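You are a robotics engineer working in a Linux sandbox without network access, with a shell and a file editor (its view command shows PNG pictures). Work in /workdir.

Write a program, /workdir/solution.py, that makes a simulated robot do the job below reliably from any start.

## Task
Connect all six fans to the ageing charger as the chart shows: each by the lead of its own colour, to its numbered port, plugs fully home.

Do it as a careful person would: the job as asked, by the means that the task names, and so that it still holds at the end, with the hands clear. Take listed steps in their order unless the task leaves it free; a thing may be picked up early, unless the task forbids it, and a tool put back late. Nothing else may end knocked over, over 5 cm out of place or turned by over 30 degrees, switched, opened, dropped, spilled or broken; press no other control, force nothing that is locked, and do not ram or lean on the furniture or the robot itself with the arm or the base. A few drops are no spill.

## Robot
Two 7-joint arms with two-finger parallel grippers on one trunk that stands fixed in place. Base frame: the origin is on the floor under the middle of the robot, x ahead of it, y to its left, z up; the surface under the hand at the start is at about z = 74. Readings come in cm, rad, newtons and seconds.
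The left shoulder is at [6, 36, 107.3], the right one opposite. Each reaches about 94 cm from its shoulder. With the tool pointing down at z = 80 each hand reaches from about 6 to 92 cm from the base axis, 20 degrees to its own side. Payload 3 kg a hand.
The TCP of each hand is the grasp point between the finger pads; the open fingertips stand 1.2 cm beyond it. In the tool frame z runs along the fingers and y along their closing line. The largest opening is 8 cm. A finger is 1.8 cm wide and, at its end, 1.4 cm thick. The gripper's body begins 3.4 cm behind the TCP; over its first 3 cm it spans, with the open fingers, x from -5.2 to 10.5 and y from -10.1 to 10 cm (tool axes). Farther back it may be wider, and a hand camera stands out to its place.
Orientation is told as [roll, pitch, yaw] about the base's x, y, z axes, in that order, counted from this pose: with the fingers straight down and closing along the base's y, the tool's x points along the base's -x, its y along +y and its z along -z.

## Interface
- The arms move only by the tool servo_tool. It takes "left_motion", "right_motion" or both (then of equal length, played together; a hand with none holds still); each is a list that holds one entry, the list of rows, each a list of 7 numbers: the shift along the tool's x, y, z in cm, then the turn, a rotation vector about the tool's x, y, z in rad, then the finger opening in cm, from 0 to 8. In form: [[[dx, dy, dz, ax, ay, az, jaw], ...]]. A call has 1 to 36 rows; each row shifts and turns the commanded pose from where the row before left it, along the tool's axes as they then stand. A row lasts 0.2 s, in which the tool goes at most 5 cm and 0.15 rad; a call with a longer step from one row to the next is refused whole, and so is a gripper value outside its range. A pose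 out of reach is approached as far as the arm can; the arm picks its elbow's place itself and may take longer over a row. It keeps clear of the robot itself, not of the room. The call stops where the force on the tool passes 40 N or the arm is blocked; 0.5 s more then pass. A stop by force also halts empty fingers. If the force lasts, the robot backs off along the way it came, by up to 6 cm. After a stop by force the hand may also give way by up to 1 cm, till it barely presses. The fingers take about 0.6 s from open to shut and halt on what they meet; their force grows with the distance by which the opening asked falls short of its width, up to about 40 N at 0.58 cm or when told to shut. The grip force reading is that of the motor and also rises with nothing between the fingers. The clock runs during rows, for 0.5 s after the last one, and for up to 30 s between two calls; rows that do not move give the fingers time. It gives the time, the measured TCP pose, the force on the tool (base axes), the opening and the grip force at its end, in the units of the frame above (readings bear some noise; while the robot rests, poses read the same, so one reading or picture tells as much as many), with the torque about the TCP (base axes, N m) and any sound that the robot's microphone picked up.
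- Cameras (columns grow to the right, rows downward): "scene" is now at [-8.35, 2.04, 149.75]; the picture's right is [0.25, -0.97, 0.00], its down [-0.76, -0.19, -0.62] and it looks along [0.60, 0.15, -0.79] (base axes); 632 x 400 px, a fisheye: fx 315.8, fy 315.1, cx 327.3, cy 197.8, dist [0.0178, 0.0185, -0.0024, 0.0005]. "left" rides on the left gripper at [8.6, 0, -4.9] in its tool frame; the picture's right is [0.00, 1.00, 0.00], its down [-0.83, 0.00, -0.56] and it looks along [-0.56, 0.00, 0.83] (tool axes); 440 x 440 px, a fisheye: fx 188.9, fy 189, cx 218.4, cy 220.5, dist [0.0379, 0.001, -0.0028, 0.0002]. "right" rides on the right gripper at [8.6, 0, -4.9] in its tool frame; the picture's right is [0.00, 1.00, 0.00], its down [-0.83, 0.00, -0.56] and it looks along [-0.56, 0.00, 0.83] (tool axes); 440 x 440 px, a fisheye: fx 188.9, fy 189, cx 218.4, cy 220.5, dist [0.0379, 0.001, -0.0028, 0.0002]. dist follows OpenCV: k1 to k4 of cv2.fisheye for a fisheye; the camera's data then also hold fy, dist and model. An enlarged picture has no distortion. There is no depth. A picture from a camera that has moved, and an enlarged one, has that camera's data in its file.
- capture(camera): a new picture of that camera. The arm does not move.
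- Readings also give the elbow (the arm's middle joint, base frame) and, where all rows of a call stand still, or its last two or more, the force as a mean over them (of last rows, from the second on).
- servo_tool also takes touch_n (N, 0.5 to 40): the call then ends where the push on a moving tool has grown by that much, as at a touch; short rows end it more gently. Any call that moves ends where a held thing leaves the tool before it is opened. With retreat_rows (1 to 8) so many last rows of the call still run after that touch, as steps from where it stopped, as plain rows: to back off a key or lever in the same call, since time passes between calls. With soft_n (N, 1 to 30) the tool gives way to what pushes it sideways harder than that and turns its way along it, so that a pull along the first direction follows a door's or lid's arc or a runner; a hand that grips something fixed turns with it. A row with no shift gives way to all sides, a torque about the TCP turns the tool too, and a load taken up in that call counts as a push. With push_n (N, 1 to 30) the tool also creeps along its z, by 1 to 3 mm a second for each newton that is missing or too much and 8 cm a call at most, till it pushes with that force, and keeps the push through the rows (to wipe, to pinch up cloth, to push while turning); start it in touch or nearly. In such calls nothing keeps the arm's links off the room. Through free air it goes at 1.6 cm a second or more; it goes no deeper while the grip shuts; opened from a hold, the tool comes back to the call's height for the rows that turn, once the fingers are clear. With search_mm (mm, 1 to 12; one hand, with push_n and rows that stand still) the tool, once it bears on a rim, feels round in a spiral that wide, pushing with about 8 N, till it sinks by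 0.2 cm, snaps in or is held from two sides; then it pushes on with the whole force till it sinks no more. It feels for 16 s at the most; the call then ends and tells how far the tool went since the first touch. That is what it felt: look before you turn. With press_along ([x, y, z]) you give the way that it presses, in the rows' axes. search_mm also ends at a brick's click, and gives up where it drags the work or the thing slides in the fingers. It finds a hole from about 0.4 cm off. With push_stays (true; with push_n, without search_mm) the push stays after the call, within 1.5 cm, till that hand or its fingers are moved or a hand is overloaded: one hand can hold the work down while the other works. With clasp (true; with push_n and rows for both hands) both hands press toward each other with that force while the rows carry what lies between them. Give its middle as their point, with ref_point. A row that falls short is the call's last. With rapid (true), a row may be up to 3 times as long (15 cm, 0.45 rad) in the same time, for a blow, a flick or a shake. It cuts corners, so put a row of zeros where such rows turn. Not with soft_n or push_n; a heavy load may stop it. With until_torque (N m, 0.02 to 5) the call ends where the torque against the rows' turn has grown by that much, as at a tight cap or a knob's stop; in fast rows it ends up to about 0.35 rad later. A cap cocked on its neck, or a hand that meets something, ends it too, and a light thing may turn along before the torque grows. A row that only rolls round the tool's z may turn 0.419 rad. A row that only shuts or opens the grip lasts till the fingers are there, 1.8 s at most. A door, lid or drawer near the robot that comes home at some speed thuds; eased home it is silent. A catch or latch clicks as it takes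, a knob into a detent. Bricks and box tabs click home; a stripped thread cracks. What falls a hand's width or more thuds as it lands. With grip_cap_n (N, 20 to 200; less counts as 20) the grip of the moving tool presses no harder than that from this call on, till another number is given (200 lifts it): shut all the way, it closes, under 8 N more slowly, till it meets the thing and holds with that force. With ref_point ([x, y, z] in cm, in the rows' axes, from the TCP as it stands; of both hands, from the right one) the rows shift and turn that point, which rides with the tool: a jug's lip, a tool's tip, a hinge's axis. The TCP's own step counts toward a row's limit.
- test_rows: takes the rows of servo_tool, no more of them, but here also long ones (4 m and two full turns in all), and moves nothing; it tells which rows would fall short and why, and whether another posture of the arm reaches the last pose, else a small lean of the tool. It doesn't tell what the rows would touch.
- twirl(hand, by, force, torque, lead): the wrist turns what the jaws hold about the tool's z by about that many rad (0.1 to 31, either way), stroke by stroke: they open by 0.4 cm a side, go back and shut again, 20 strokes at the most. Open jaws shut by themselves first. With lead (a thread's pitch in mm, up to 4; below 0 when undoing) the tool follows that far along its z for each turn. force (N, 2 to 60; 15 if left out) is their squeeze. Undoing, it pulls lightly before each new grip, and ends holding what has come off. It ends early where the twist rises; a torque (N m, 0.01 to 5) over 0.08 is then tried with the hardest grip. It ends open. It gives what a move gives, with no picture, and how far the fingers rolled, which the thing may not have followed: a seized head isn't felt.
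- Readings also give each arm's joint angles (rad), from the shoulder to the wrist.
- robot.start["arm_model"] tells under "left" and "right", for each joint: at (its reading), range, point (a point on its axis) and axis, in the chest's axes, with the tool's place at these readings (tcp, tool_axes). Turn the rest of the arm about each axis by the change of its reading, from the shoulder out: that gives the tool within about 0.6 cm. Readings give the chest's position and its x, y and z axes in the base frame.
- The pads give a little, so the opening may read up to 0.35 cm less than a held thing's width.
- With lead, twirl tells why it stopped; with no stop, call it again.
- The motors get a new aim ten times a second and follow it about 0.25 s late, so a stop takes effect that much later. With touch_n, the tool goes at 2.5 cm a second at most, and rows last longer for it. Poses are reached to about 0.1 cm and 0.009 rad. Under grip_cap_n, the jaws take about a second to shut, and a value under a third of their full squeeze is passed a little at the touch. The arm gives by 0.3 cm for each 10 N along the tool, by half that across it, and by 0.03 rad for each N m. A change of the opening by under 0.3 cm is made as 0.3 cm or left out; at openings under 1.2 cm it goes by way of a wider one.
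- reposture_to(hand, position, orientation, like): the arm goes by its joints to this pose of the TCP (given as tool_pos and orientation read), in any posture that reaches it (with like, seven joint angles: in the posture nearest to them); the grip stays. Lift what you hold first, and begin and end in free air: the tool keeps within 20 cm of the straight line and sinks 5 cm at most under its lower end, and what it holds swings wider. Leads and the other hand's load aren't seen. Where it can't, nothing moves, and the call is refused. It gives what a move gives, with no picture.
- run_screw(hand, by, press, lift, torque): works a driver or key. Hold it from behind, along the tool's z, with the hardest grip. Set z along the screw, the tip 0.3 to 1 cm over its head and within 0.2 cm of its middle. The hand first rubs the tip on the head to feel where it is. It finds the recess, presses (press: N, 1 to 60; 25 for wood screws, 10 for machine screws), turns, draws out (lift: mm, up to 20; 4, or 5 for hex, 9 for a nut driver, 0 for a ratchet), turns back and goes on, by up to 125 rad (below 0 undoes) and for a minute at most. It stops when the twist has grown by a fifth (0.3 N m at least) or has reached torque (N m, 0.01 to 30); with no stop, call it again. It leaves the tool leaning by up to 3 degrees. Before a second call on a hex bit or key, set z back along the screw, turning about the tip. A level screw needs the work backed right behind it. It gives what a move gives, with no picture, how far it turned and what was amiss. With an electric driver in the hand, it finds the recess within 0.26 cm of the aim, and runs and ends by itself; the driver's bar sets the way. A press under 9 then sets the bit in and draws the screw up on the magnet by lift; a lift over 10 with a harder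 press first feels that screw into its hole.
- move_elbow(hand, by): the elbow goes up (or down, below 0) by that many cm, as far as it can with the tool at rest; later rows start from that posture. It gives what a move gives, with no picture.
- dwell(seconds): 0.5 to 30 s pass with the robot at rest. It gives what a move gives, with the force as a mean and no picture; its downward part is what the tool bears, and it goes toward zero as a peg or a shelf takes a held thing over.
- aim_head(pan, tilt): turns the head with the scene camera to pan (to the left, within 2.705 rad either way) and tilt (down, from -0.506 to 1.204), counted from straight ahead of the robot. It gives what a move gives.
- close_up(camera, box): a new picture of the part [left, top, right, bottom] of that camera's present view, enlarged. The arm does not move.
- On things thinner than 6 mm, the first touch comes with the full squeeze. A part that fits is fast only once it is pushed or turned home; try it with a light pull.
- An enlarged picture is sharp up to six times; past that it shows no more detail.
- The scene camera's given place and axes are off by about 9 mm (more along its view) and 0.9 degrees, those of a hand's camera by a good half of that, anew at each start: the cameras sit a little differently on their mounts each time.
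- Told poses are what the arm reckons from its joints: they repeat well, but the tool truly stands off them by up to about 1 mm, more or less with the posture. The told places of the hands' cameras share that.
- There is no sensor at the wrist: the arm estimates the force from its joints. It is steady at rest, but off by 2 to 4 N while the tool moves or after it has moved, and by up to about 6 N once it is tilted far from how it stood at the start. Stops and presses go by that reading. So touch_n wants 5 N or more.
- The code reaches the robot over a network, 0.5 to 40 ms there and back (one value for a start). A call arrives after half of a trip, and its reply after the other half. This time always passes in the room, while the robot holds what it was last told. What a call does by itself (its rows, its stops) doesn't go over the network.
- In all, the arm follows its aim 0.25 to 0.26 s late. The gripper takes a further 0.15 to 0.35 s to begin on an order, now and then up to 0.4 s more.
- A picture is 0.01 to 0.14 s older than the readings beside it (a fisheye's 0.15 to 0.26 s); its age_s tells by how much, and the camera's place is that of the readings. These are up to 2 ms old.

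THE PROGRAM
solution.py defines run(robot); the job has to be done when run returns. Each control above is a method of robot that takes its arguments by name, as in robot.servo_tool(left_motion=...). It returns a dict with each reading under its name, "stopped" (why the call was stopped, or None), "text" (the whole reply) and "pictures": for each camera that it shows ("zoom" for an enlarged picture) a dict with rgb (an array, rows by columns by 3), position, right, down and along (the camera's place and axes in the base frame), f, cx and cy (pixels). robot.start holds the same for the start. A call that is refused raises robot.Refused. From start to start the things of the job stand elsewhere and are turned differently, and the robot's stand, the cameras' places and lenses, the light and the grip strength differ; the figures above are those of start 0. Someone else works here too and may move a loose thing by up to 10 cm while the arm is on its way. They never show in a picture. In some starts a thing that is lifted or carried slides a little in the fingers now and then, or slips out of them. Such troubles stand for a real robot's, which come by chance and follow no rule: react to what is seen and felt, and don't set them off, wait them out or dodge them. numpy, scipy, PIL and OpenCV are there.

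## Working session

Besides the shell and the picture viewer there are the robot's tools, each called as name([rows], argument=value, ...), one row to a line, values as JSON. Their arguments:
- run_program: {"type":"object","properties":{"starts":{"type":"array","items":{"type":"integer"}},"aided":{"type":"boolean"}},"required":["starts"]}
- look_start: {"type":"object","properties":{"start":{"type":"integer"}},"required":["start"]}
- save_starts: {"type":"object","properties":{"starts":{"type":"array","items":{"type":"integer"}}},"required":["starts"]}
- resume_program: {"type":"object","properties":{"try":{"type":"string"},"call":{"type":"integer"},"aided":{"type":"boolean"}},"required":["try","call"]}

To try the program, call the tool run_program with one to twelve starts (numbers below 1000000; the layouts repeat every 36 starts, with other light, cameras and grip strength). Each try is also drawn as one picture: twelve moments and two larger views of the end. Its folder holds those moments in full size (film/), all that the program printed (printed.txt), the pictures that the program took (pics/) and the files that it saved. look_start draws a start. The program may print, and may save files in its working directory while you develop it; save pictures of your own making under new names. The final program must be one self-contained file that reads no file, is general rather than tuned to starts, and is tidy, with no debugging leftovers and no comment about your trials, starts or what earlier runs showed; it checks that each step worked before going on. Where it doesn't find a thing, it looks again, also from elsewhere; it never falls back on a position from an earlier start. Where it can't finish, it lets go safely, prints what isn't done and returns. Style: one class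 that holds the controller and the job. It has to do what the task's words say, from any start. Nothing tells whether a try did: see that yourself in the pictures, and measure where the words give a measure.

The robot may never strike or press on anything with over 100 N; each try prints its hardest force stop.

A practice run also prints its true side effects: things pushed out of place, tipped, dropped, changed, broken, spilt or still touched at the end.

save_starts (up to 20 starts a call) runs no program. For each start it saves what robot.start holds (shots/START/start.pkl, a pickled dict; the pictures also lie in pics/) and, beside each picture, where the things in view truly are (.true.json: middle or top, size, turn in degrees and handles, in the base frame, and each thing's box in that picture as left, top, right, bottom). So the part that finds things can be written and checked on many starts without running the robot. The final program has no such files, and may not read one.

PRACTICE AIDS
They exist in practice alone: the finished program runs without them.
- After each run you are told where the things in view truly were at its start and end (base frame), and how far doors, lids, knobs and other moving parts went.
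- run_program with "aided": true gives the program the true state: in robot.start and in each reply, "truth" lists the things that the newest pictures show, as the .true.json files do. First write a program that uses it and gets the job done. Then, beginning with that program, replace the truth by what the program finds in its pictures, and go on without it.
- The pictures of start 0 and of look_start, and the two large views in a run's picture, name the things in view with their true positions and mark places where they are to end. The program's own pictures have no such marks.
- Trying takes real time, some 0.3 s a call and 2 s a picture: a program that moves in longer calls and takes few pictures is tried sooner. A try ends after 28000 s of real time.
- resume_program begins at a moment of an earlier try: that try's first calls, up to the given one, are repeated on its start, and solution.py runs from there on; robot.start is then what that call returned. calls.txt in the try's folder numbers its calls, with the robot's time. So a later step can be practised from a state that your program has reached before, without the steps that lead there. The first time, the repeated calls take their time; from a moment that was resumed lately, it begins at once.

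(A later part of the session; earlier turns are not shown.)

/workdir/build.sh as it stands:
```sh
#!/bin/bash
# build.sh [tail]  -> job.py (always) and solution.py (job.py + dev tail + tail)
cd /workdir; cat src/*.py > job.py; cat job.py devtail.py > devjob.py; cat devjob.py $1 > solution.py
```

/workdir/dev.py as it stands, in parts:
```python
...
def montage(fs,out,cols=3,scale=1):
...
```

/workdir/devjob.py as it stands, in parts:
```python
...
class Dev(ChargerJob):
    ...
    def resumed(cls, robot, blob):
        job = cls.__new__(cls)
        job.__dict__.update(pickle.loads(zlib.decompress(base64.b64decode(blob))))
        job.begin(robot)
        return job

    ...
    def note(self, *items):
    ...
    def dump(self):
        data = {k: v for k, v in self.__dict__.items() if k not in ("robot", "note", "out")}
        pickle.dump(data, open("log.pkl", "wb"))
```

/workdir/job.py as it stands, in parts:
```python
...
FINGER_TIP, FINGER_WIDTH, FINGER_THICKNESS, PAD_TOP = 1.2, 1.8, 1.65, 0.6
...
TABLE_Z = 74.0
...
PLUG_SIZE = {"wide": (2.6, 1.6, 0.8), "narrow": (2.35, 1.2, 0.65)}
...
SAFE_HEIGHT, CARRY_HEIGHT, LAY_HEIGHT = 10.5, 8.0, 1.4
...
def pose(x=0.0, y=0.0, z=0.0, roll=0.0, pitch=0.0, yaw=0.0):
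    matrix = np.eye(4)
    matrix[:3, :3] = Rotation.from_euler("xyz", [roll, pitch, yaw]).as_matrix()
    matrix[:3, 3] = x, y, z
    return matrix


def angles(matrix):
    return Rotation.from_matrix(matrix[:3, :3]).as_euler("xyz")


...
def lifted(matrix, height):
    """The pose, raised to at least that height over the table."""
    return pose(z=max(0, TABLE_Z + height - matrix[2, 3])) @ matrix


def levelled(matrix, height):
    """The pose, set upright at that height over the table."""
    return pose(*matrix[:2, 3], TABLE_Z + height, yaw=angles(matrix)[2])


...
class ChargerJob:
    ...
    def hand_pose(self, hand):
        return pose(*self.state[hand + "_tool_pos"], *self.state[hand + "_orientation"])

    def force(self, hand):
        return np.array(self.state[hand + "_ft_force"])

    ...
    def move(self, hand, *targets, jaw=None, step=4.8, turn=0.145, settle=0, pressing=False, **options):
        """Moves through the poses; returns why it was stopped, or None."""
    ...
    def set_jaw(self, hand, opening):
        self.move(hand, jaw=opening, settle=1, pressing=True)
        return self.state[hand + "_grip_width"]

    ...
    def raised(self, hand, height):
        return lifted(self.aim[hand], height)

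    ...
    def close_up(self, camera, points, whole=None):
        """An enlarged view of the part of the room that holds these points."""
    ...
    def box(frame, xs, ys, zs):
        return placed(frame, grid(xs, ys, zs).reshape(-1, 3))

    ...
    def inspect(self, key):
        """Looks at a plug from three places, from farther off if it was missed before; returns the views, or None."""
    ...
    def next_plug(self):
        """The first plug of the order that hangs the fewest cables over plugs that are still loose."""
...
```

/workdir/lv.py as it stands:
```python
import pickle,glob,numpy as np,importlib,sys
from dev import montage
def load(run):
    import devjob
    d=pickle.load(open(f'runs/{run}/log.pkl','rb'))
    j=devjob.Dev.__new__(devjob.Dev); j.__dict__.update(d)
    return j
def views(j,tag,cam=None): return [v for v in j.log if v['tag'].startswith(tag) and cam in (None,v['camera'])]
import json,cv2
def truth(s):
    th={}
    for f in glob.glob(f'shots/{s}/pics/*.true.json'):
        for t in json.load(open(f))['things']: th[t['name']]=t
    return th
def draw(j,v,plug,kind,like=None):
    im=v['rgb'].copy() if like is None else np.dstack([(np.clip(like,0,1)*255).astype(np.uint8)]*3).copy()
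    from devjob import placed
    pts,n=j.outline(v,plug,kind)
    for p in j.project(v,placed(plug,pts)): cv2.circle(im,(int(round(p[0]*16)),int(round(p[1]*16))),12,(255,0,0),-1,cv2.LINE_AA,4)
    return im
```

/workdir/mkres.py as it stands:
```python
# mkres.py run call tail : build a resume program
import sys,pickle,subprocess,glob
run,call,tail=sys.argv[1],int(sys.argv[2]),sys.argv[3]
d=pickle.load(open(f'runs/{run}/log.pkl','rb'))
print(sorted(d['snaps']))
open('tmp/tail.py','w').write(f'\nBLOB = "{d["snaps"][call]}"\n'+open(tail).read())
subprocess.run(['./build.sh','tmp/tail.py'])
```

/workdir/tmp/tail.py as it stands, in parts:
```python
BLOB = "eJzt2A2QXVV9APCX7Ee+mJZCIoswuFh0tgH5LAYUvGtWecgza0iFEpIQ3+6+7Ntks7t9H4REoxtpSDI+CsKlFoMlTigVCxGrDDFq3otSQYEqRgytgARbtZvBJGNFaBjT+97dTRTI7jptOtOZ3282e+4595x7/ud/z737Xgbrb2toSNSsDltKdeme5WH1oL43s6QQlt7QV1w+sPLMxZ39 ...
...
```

View /workdir/tmp/m.png

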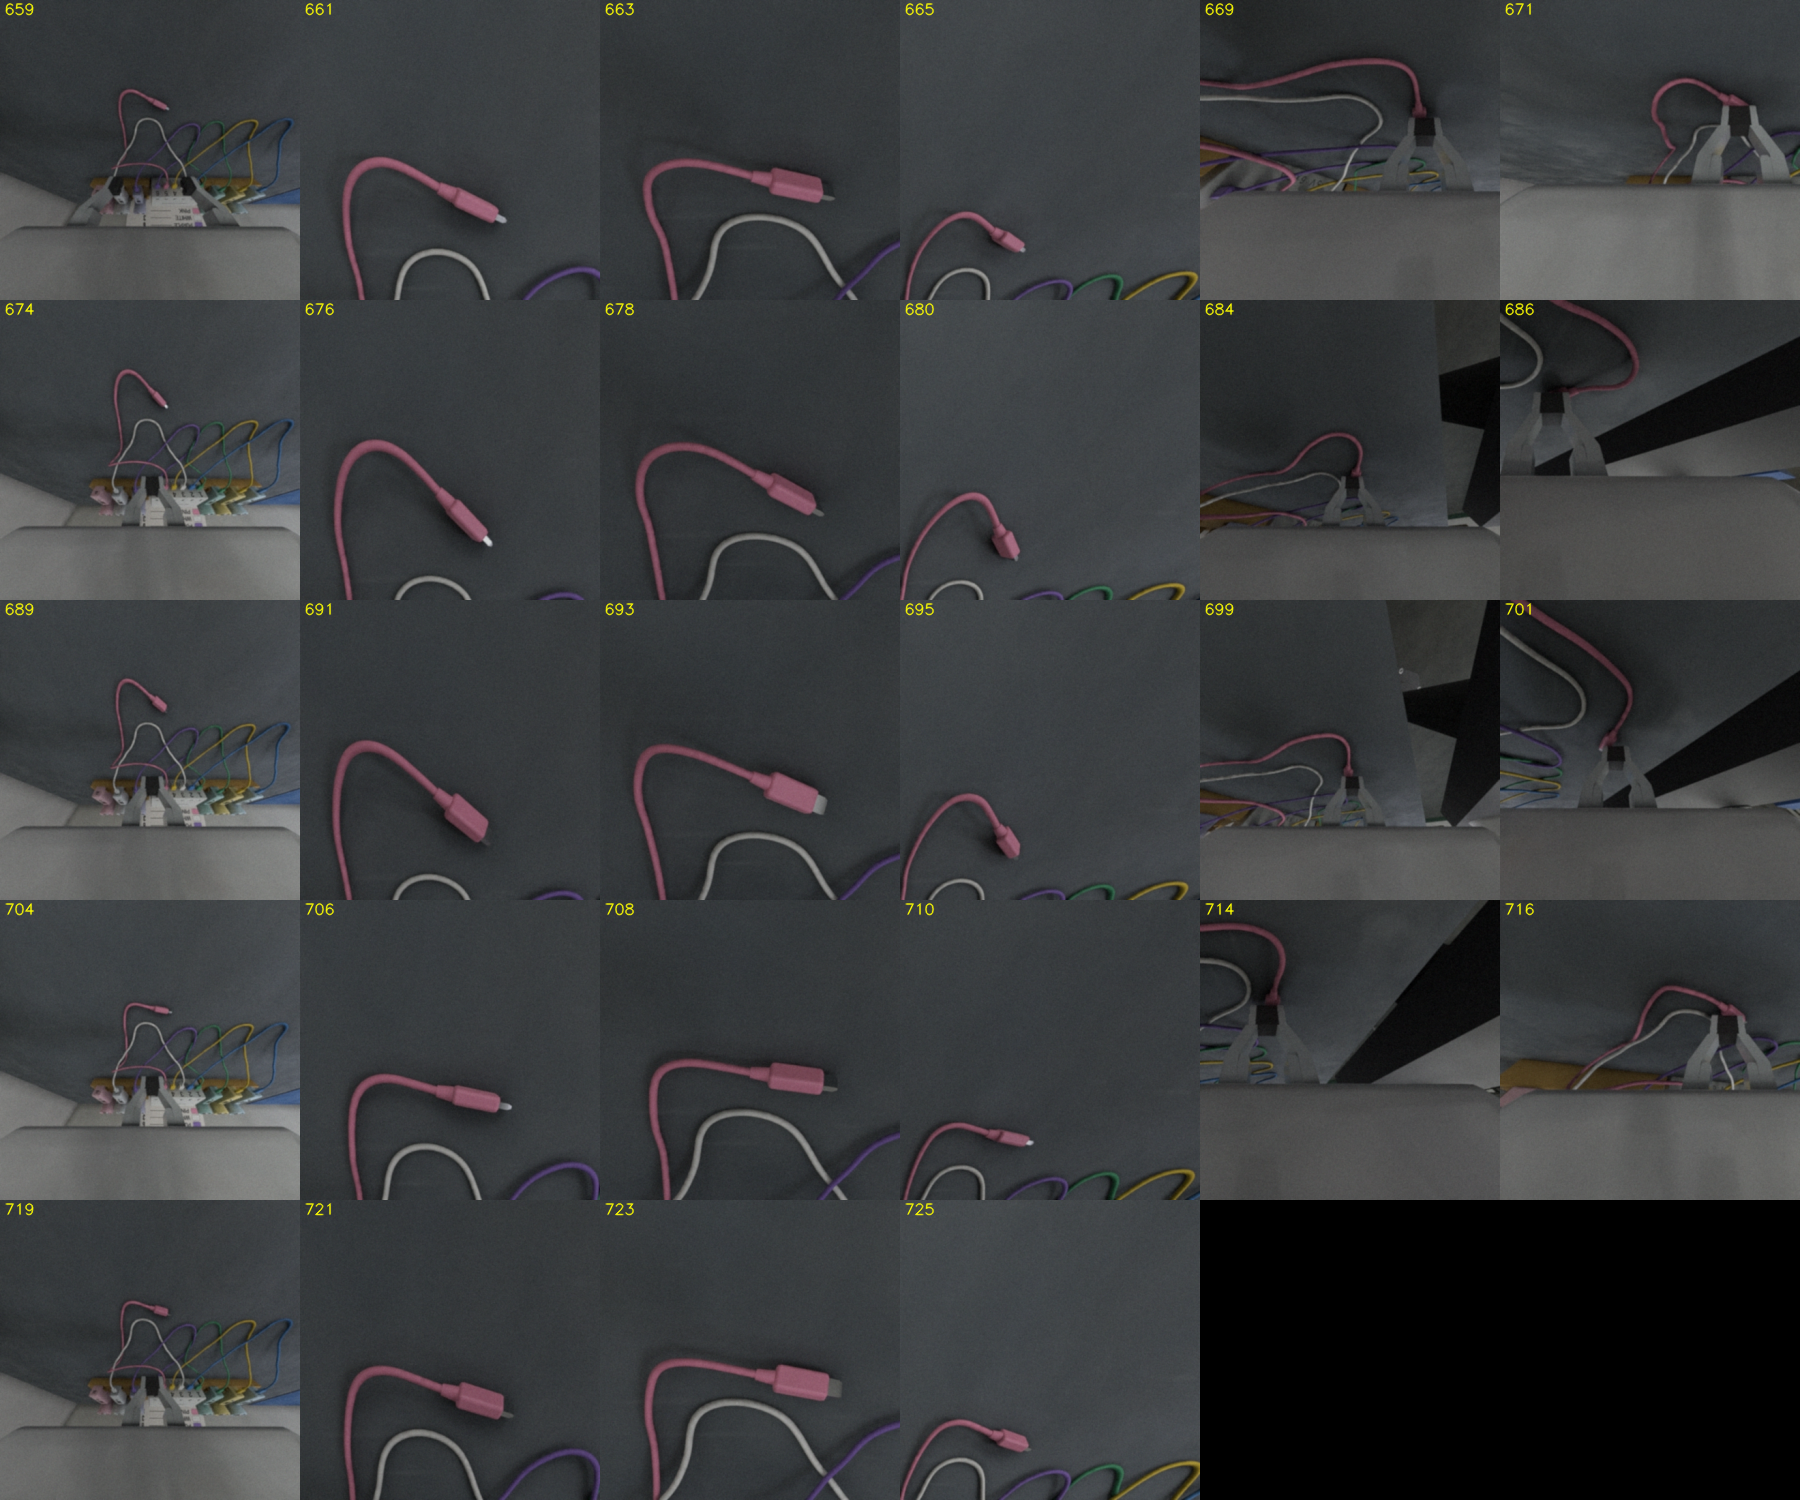

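```bash
cd /workdir && cat > t10.py <<'E'


def scoop(self, hand, key, side, play, lean, push):
    plug, (length, width, height) = self.plugs[key], PLUG_SIZE[key[1]]
    top = plug[2, 3] - TABLE_Z + np.abs(plug[2, 1:3]) @ [width, height] / 2
    level = levelled(plug @ pose(x=-0.4), top + 0.4) @ pose(y=-side * (width / 2 + 0.9))
    over = level @ pose(roll=side * lean) @ pose(z=FINGER_TIP)
    self.set_jaw(hand, 3)
    self.move(hand, lifted(over, SAFE_HEIGHT), pose(z=3) @ over, pose(z=1) @ over, over, jaw=width + play, settle=2)
    self.move(hand, pose(z=-1.2) @ over, step=0.2, touch_n=6, settle=1, pressing=True)
    self.note("touch", self.hand_pose(hand)[2, 3] - TABLE_Z - FINGER_TIP, self.force(hand), self.state[hand + "_grip_width"])
    self.close_up(hand, self.box(plug, [-4, 3], [-3, 3], [0]))
    for part in range(3):
        self.aim[hand] = self.hand_pose(hand)
        self.move(hand, pose(*level[:3, 1] * 0.9 * side * width) @ self.aim[hand], step=0.1, push_n=push, settle=1, pressing=True)
        self.note("rolled", self.hand_pose(hand)[2, 3] - TABLE_Z - FINGER_TIP, self.force(hand), self.state[hand + "_grip_width"])
        self.close_up(hand, self.box(plug, [-4, 3], [-3, 3], [0]))
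    self.aim[hand] = self.hand_pose(hand)
    self.note("shut", self.set_jaw(hand, 0))
    self.close_up(hand, self.box(plug, [-4, 3], [-3, 3], [0]))
    self.move(hand, levelled(self.aim[hand], 3), step=0.5, settle=3)
    self.note("lifted", self.state[hand + "_grip_width"])
    self.close_up(hand, self.box(self.hand_pose(hand), [-3, 3], [-2, 2], [-1]))
    self.move(hand, levelled(self.aim[hand], 1.6), step=0.5, settle=1)
    self.set_jaw(hand, 3)
    self.move(hand, pose(z=1.5) @ self.aim[hand], self.raised(hand, SAFE_HEIGHT), step=2.5)


def run(robot):
    job = Dev.resumed(robot, BLOB)
    job.posture = {"left": [0.269, -0.077, 0.087, 2.147, 0.007, 1.07, 0.353], "right": [0.045, -0.096, 0.054, 2.204, 0.005, 1.035, 0.098]}
    key = job.next_plug()
    try:
        for how in ((1, 0.03, 0.2, 7), (-1, 0.03, 0.2, 7), (1, 0.03, 0.3, 9), (-1, -0.05, 0.3, 9), None):
            job.note("=====", key)
            if job.inspect(key) is None or how is None or abs(angles(job.plugs[key])[0]) < 0.3:
                break
            scoop(job, job.active, key, *how)
    finally:
        job.dump()
E
python3 mkres.py 045_start370 657 t10.py >/dev/null
```

```text
(no output)
```

resume_program(try="runs/045_start370", call=657)

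```text
start 370: the program ran to its end; ended at 926 s after 33 calls; force stops 0; side effects: none; picture: runs/051_start370/film.png
truly, at the start (base frame, cm): blue charge lead middle [45.5, 21.7, 74.2]; blue wide plug middle [57.1, 13.9, 74.4], turned -116.0 degrees; blue narrow plug middle [58.8, 17.5, 74.4], turned -116.0 degrees; yellow charge lead middle [43.0, 8.3, 74.2]; yellow wide plug middle [56.7, 5.8, 74.4], turned -92.0 degrees; yellow narrow plug middle [56.8, 9.7, 74.4], turned -92.0 degrees; green charge lead middle [44.1, -1.9, 74.3]; green wide plug middle [58.2, -2.3, 74.4], turned -86.0 degrees; green narrow plug middle [57.3, 1.4, 74.4], turned -74.0 degrees; purple charge lead middle [45.0, -8.0, 74.2]; purple wide plug middle [58.2, -9.9, 74.4], turned -93.0 degrees; purple narrow plug middle [57.9, -13.7, 74.4], turned -101.0 degrees; white charge lead middle [44.2, -27.0, 74.2]; white wide plug middle [55.1, -18.4, 74.4], turned -60.0 degrees; white narrow plug middle [57.1, -21.8, 74.4], turned -60.0 degrees; pink charge lead middle [45.5, -41.6, 74.2]
truly, at the end (base frame, cm): blue charge lead middle [49.5, 8.8, 76.1]; blue wide plug middle [61.7, -3.4, 78.0], turned -94.0 degrees; blue narrow plug middle [61.9, 20.5, 79.0], turned -90.0 degrees; yellow charge lead middle [49.6, 1.8, 75.8]; yellow wide plug middle [61.7, -9.6, 77.9], turned -87.0 degrees; yellow narrow plug middle [61.9, 13.5, 79.0], turned -90.0 degrees; green charge lead middle [50.1, -1.5, 75.7]; green wide plug middle [61.7, -0.5, 78.0], turned -90.0 degrees; green narrow plug middle [61.9, 6.5, 79.0], turned -90.0 degrees; purple charge lead middle [50.1, -14.0, 75.9]; purple wide plug middle [61.8, -15.5, 78.0], turned -90.0 degrees; purple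 narrow plug middle [61.7, -22.6, 79.0], turned -90.0 degrees; white charge lead middle [49.6, -18.3, 75.9]; white wide plug middle [61.8, -6.5, 78.0], turned -90.0 degrees; white narrow plug middle [61.9, -29.4, 79.0], turned -90.0 degrees; pink charge lead middle [48.3, -21.3, 75.7]
```

```bash
cd /workdir && cut -c1-200 runs/051_start370/notes.txt | grep -E "inspect|touch |rolled|shut|lifted|LIMIT"; cat > tmp/sv.py <<'E'
import sys
from lv import *
j=load(sys.argv[1])
ims=[]
for v in j.log:
    if v['pose'][2,3]<74+float(sys.argv[2]):
        im=cv2.resize(np.clip(v['rgb']*1.6,0,255).astype(np.uint8),(300,300),interpolation=cv2.INTER_AREA); cv2.putText(im,str(v['call']),(4,14),0,0.5,(255,255,0),1,cv2.LINE_AA); ims.append(im)
montage(ims,'tmp/m.png',cols=int(sys.argv[3]))
E
PYTHONPATH=$PYTHONPATH:. python3 tmp/sv.py 051_start370 10 6
```

```text
889 #665 inspect ('pink', 'narrow') right 0.948 [-25.13   -8.69    0.809] [-1.471  0.15   1.198]
896 #668 stopped stopped in row 8 ( touch 6
896 #668 touch 0.96 [-0.1 -0.2  2.1] 1.2
899 #670 rolled 1.05 [-0.3 -1.6  4.8] 1.25
902 #672 rolled 0.58 [ 3.5 -1.8  5.7] 1.15
905 #674 rolled 0.4 [ 6.7 -3.   5.5] 1.32
911 #676 shut 0.67
912 #678 lifted 0.67
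926 #690 inspect ('pink', 'narrow') right 0.996 [-26.201  -8.046   0.365] [-0.037  0.011  1.407]
```

View /workdir/tmp/m.png

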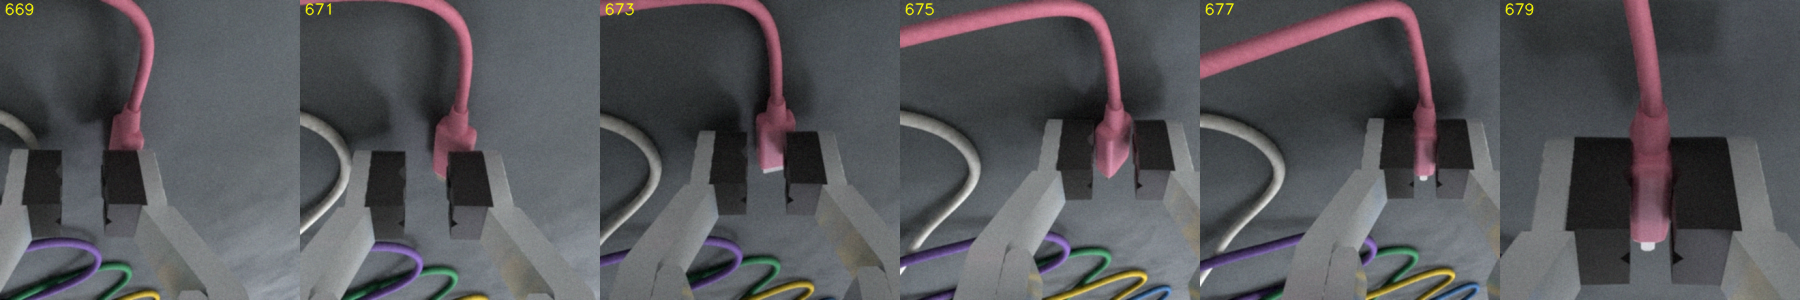

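```bash
cd /workdir && sed -i 's/for how in ((1, 0.03, 0.2, 7), (-1, 0.03, 0.2, 7), (1, 0.03, 0.3, 9), (-1, -0.05, 0.3, 9), None):/for how in ((-1, 0.03, 0.2, 7), (-1, 0.03, 0.2, 7), (1, 0.03, 0.2, 7), None):/' t10.py && python3 mkres.py 045_start370 657 t10.py >/dev/null
```

```text
(no output)
```

resume_program(try="runs/045_start370", call=657)

```text
start 370: the program ran to its end; ended at 922 s after 33 calls; force stops 0; side effects: none; picture: runs/052_start370/film.png
truly, at the start (base frame, cm): blue charge lead middle [45.5, 21.7, 74.2]; blue wide plug middle [57.1, 13.9, 74.4], turned -116.0 degrees; blue narrow plug middle [58.8, 17.5, 74.4], turned -116.0 degrees; yellow charge lead middle [43.0, 8.3, 74.2]; yellow wide plug middle [56.7, 5.8, 74.4], turned -92.0 degrees; yellow narrow plug middle [56.8, 9.7, 74.4], turned -92.0 degrees; green charge lead middle [44.1, -1.9, 74.3]; green wide plug middle [58.2, -2.3, 74.4], turned -86.0 degrees; green narrow plug middle [57.3, 1.4, 74.4], turned -74.0 degrees; purple charge lead middle [45.0, -8.0, 74.2]; purple wide plug middle [58.2, -9.9, 74.4], turned -93.0 degrees; purple narrow plug middle [57.9, -13.7, 74.4], turned -101.0 degrees; white charge lead middle [44.2, -27.0, 74.2]; white wide plug middle [55.1, -18.4, 74.4], turned -60.0 degrees; white narrow plug middle [57.1, -21.8, 74.4], turned -60.0 degrees; pink charge lead middle [45.5, -41.6, 74.2]
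truly, at the end (base frame, cm): blue charge lead middle [49.5, 8.8, 76.1]; blue wide plug middle [61.7, -3.4, 78.0], turned -94.0 degrees; blue narrow plug middle [61.9, 20.5, 79.0], turned -90.0 degrees; yellow charge lead middle [49.6, 1.8, 75.8]; yellow wide plug middle [61.7, -9.6, 77.9], turned -87.0 degrees; yellow narrow plug middle [61.9, 13.5, 79.0], turned -90.0 degrees; green charge lead middle [50.1, -1.5, 75.7]; green wide plug middle [61.7, -0.5, 78.0], turned -90.0 degrees; green narrow plug middle [61.9, 6.5, 79.0], turned -90.0 degrees; purple charge lead middle [50.1, -14.0, 75.9]; purple wide plug middle [61.8, -15.5, 78.0], turned -90.0 degrees; purple narrow plug middle [61.7, -22.6, 79.0], turned -90.0 degrees; white charge lead middle [49.6, -18.3, 75.9]; white wide plug middle [61.8, -6.5, 78.0], turned -90.0 degrees; white narrow plug middle [61.9, -29.4, 79.0], turned -90.0 degrees; pink charge lead middle [48.5, -21.6, 76.2]
```

```bash
cd /workdir && cut -c1-200 runs/052_start370/notes.txt | grep -E "inspect|touch |rolled|shut|lifted|LIMIT"; PYTHONPATH=$PYTHONPATH:. python3 tmp/sv.py 052_start370 10 6; cp tmp/m.png tmp/m1.png;  python3 mkres.py 045_start379 450 t10.py >/dev/null
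```

```text
889 #665 inspect ('pink', 'narrow') right 1.0 [-25.103  -8.663   0.747] [-1.509  0.149  1.193]
897 #668 stopped stopped in row 7 ( touch 6
897 #668 touch 0.96 [ 0.5 -0.2  1.6] 1.2
900 #670 rolled 1.07 [-0.1 -0.6  3.7] 1.22
902 #672 rolled 0.58 [-2.1 -1.   7. ] 1.2
906 #674 rolled 0.41 [-3.  -0.3  3.4] 1.32
907 #676 shut 1.22
909 #678 lifted 1.22
922 #690 inspect ('pink', 'narrow') right 0.932 [-23.543  -8.678   0.83 ] [-0.211  0.301  1.139]
```

resume_program(try="runs/045_start379", call=450)

```text
start 379: the program ran to its end; ended at 702 s after 85 calls; force stops 3, the hardest at 48 N; side effects: none; picture: runs/053_start379/film.png
truly, at the start (base frame, cm): blue charge lead middle [45.2, 13.5, 74.2]; blue wide plug middle [58.3, 8.8, 74.4], turned -101.0 degrees; blue narrow plug middle [59.1, 12.8, 74.4], turned -101.0 degrees; yellow charge lead middle [53.4, 13.4, 74.3]; yellow wide plug middle [67.0, 14.2, 74.4], turned -79.0 degrees; yellow narrow plug middle [66.2, 18.2, 74.4], turned -79.0 degrees; green charge lead middle [57.5, -0.3, 74.3]; green wide plug middle [69.7, 6.3, 74.4], turned -54.0 degrees; green narrow plug middle [67.3, 9.5, 74.4], turned -54.0 degrees; purple charge lead middle [52.4, -3.1, 74.3]; purple wide plug middle [66.2, -5.0, 74.4], turned -106.0 degrees; purple narrow plug middle [65.1, -9.0, 74.4], turned -105.0 degrees; white charge lead middle [48.2, -15.9, 74.3]; white wide plug middle [62.1, -13.0, 74.4], turned -88.0 degrees; white narrow plug middle [61.8, -16.9, 74.4], turned -90.0 degrees; pink charge lead middle [47.8, -19.5, 74.3]
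truly, at the end (base frame, cm): blue charge lead middle [59.5, 12.9, 76.1]; blue wide plug middle [71.7, 1.6, 77.9], turned -94.0 degrees; yellow charge lead middle [59.1, 13.9, 74.9]; yellow wide plug middle [68.9, 14.0, 74.4], turned -42.0 degrees; yellow narrow plug middle [71.9, 18.5, 79.0], turned -90.0 degrees; green charge lead middle [54.5, 10.3, 75.1]; green wide plug middle [63.6, 21.9, 74.8], turned -40.0 degrees; green narrow plug middle [63.7, 13.6, 74.9], turned -32.0 degrees; purple charge lead middle [59.6, -9.9, 75.7]; purple wide plug middle [71.7, -10.5, 78.0], turned -90.0 degrees; purple narrow plug middle [71.9, -17.5, 79.0], turned -90.0 degrees; white charge lead middle [59.7, -14.7, 76.0]; white wide plug middle [71.8, -1.5, 78.0], turned -90.0 degrees; white narrow plug middle [71.9, -24.6, 79.0], turned -89.0 degrees; pink charge lead middle [60.4, -30.5, 75.3]; pink wide plug middle [66.9, -43.4, 74.8], turned -122.0 degrees
```

```bash
cd /workdir && cut -c1-200 runs/053_start379/notes.txt | grep -E "inspect|touch |rolled|shut|lifted|LIMIT"; PYTHONPATH=$PYTHONPATH:. python3 tmp/sv.py 053_start379 10 6
```

```text
602 #458 inspect ('pink', 'wide') right 0.996 [ -6.448 -40.929   0.789] [ 1.534 -0.004 -0.384]
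609 #461 stopped stopped in row 7 ( touch 6
609 #461 touch 1.34 [-0.3 -0.6  1.7] 1.6
612 #463 rolled 1.45 [ 0.2 -1.6  5.8] 1.64
616 #465 rolled 0.7 [0.7 1.6 6.4] 1.6
620 #467 rolled 0.63 [-0.5  2.8  6.3] 1.6
621 #469 shut 0.0
623 #471 lifted 0.0
624 #473 stopped stopped in row 3 ( LIMIT None
635 #483 inspect ('pink', 'wide') right 0.991 [ -6.861 -41.338   0.82 ] [ 1.546  0.01  -0.535]
641 #486 stopped stopped in row 7 ( touch 6
641 #486 touch 1.36 [-1.1  0.3  1.5] 1.6
644 #488 rolled 1.46 [-0.2 -1.1  6.7] 1.64
648 #490 rolled 0.7 [1.  1.9 6.6] 1.6
652 #492 rolled 0.67 [2.  2.3 5.1] 1.64
653 #494 shut 0.0
654 #496 lifted 0.0
656 #498 stopped stopped in row 4 ( LIMIT None
667 #508 inspect ('pink', 'wide') right 0.996 [ -7.791 -42.285   0.825] [ 1.542  0.008 -0.614]
673 #511 stopped stopped in row 6 ( touch 6
673 #511 touch 1.33 [ 0.2 -0.7  2.5] 1.6
677 #513 rolled 1.36 [-0.2  1.6  5.1] 1.68
680 #515 rolled 0.65 [-2.4 -2.   6.1] 1.6
684 #517 rolled 0.66 [-3.4 -3.8  5.3] 1.64
685 #519 stopped stopped in row 1 ( LIMIT None
685 #519 shut 0.0
687 #521 lifted 0.0
702 #535 inspect ('pink', 'wide') right 1.0 [ -6.096 -40.387   0.823] [ 1.48   0.004 -0.564]
```

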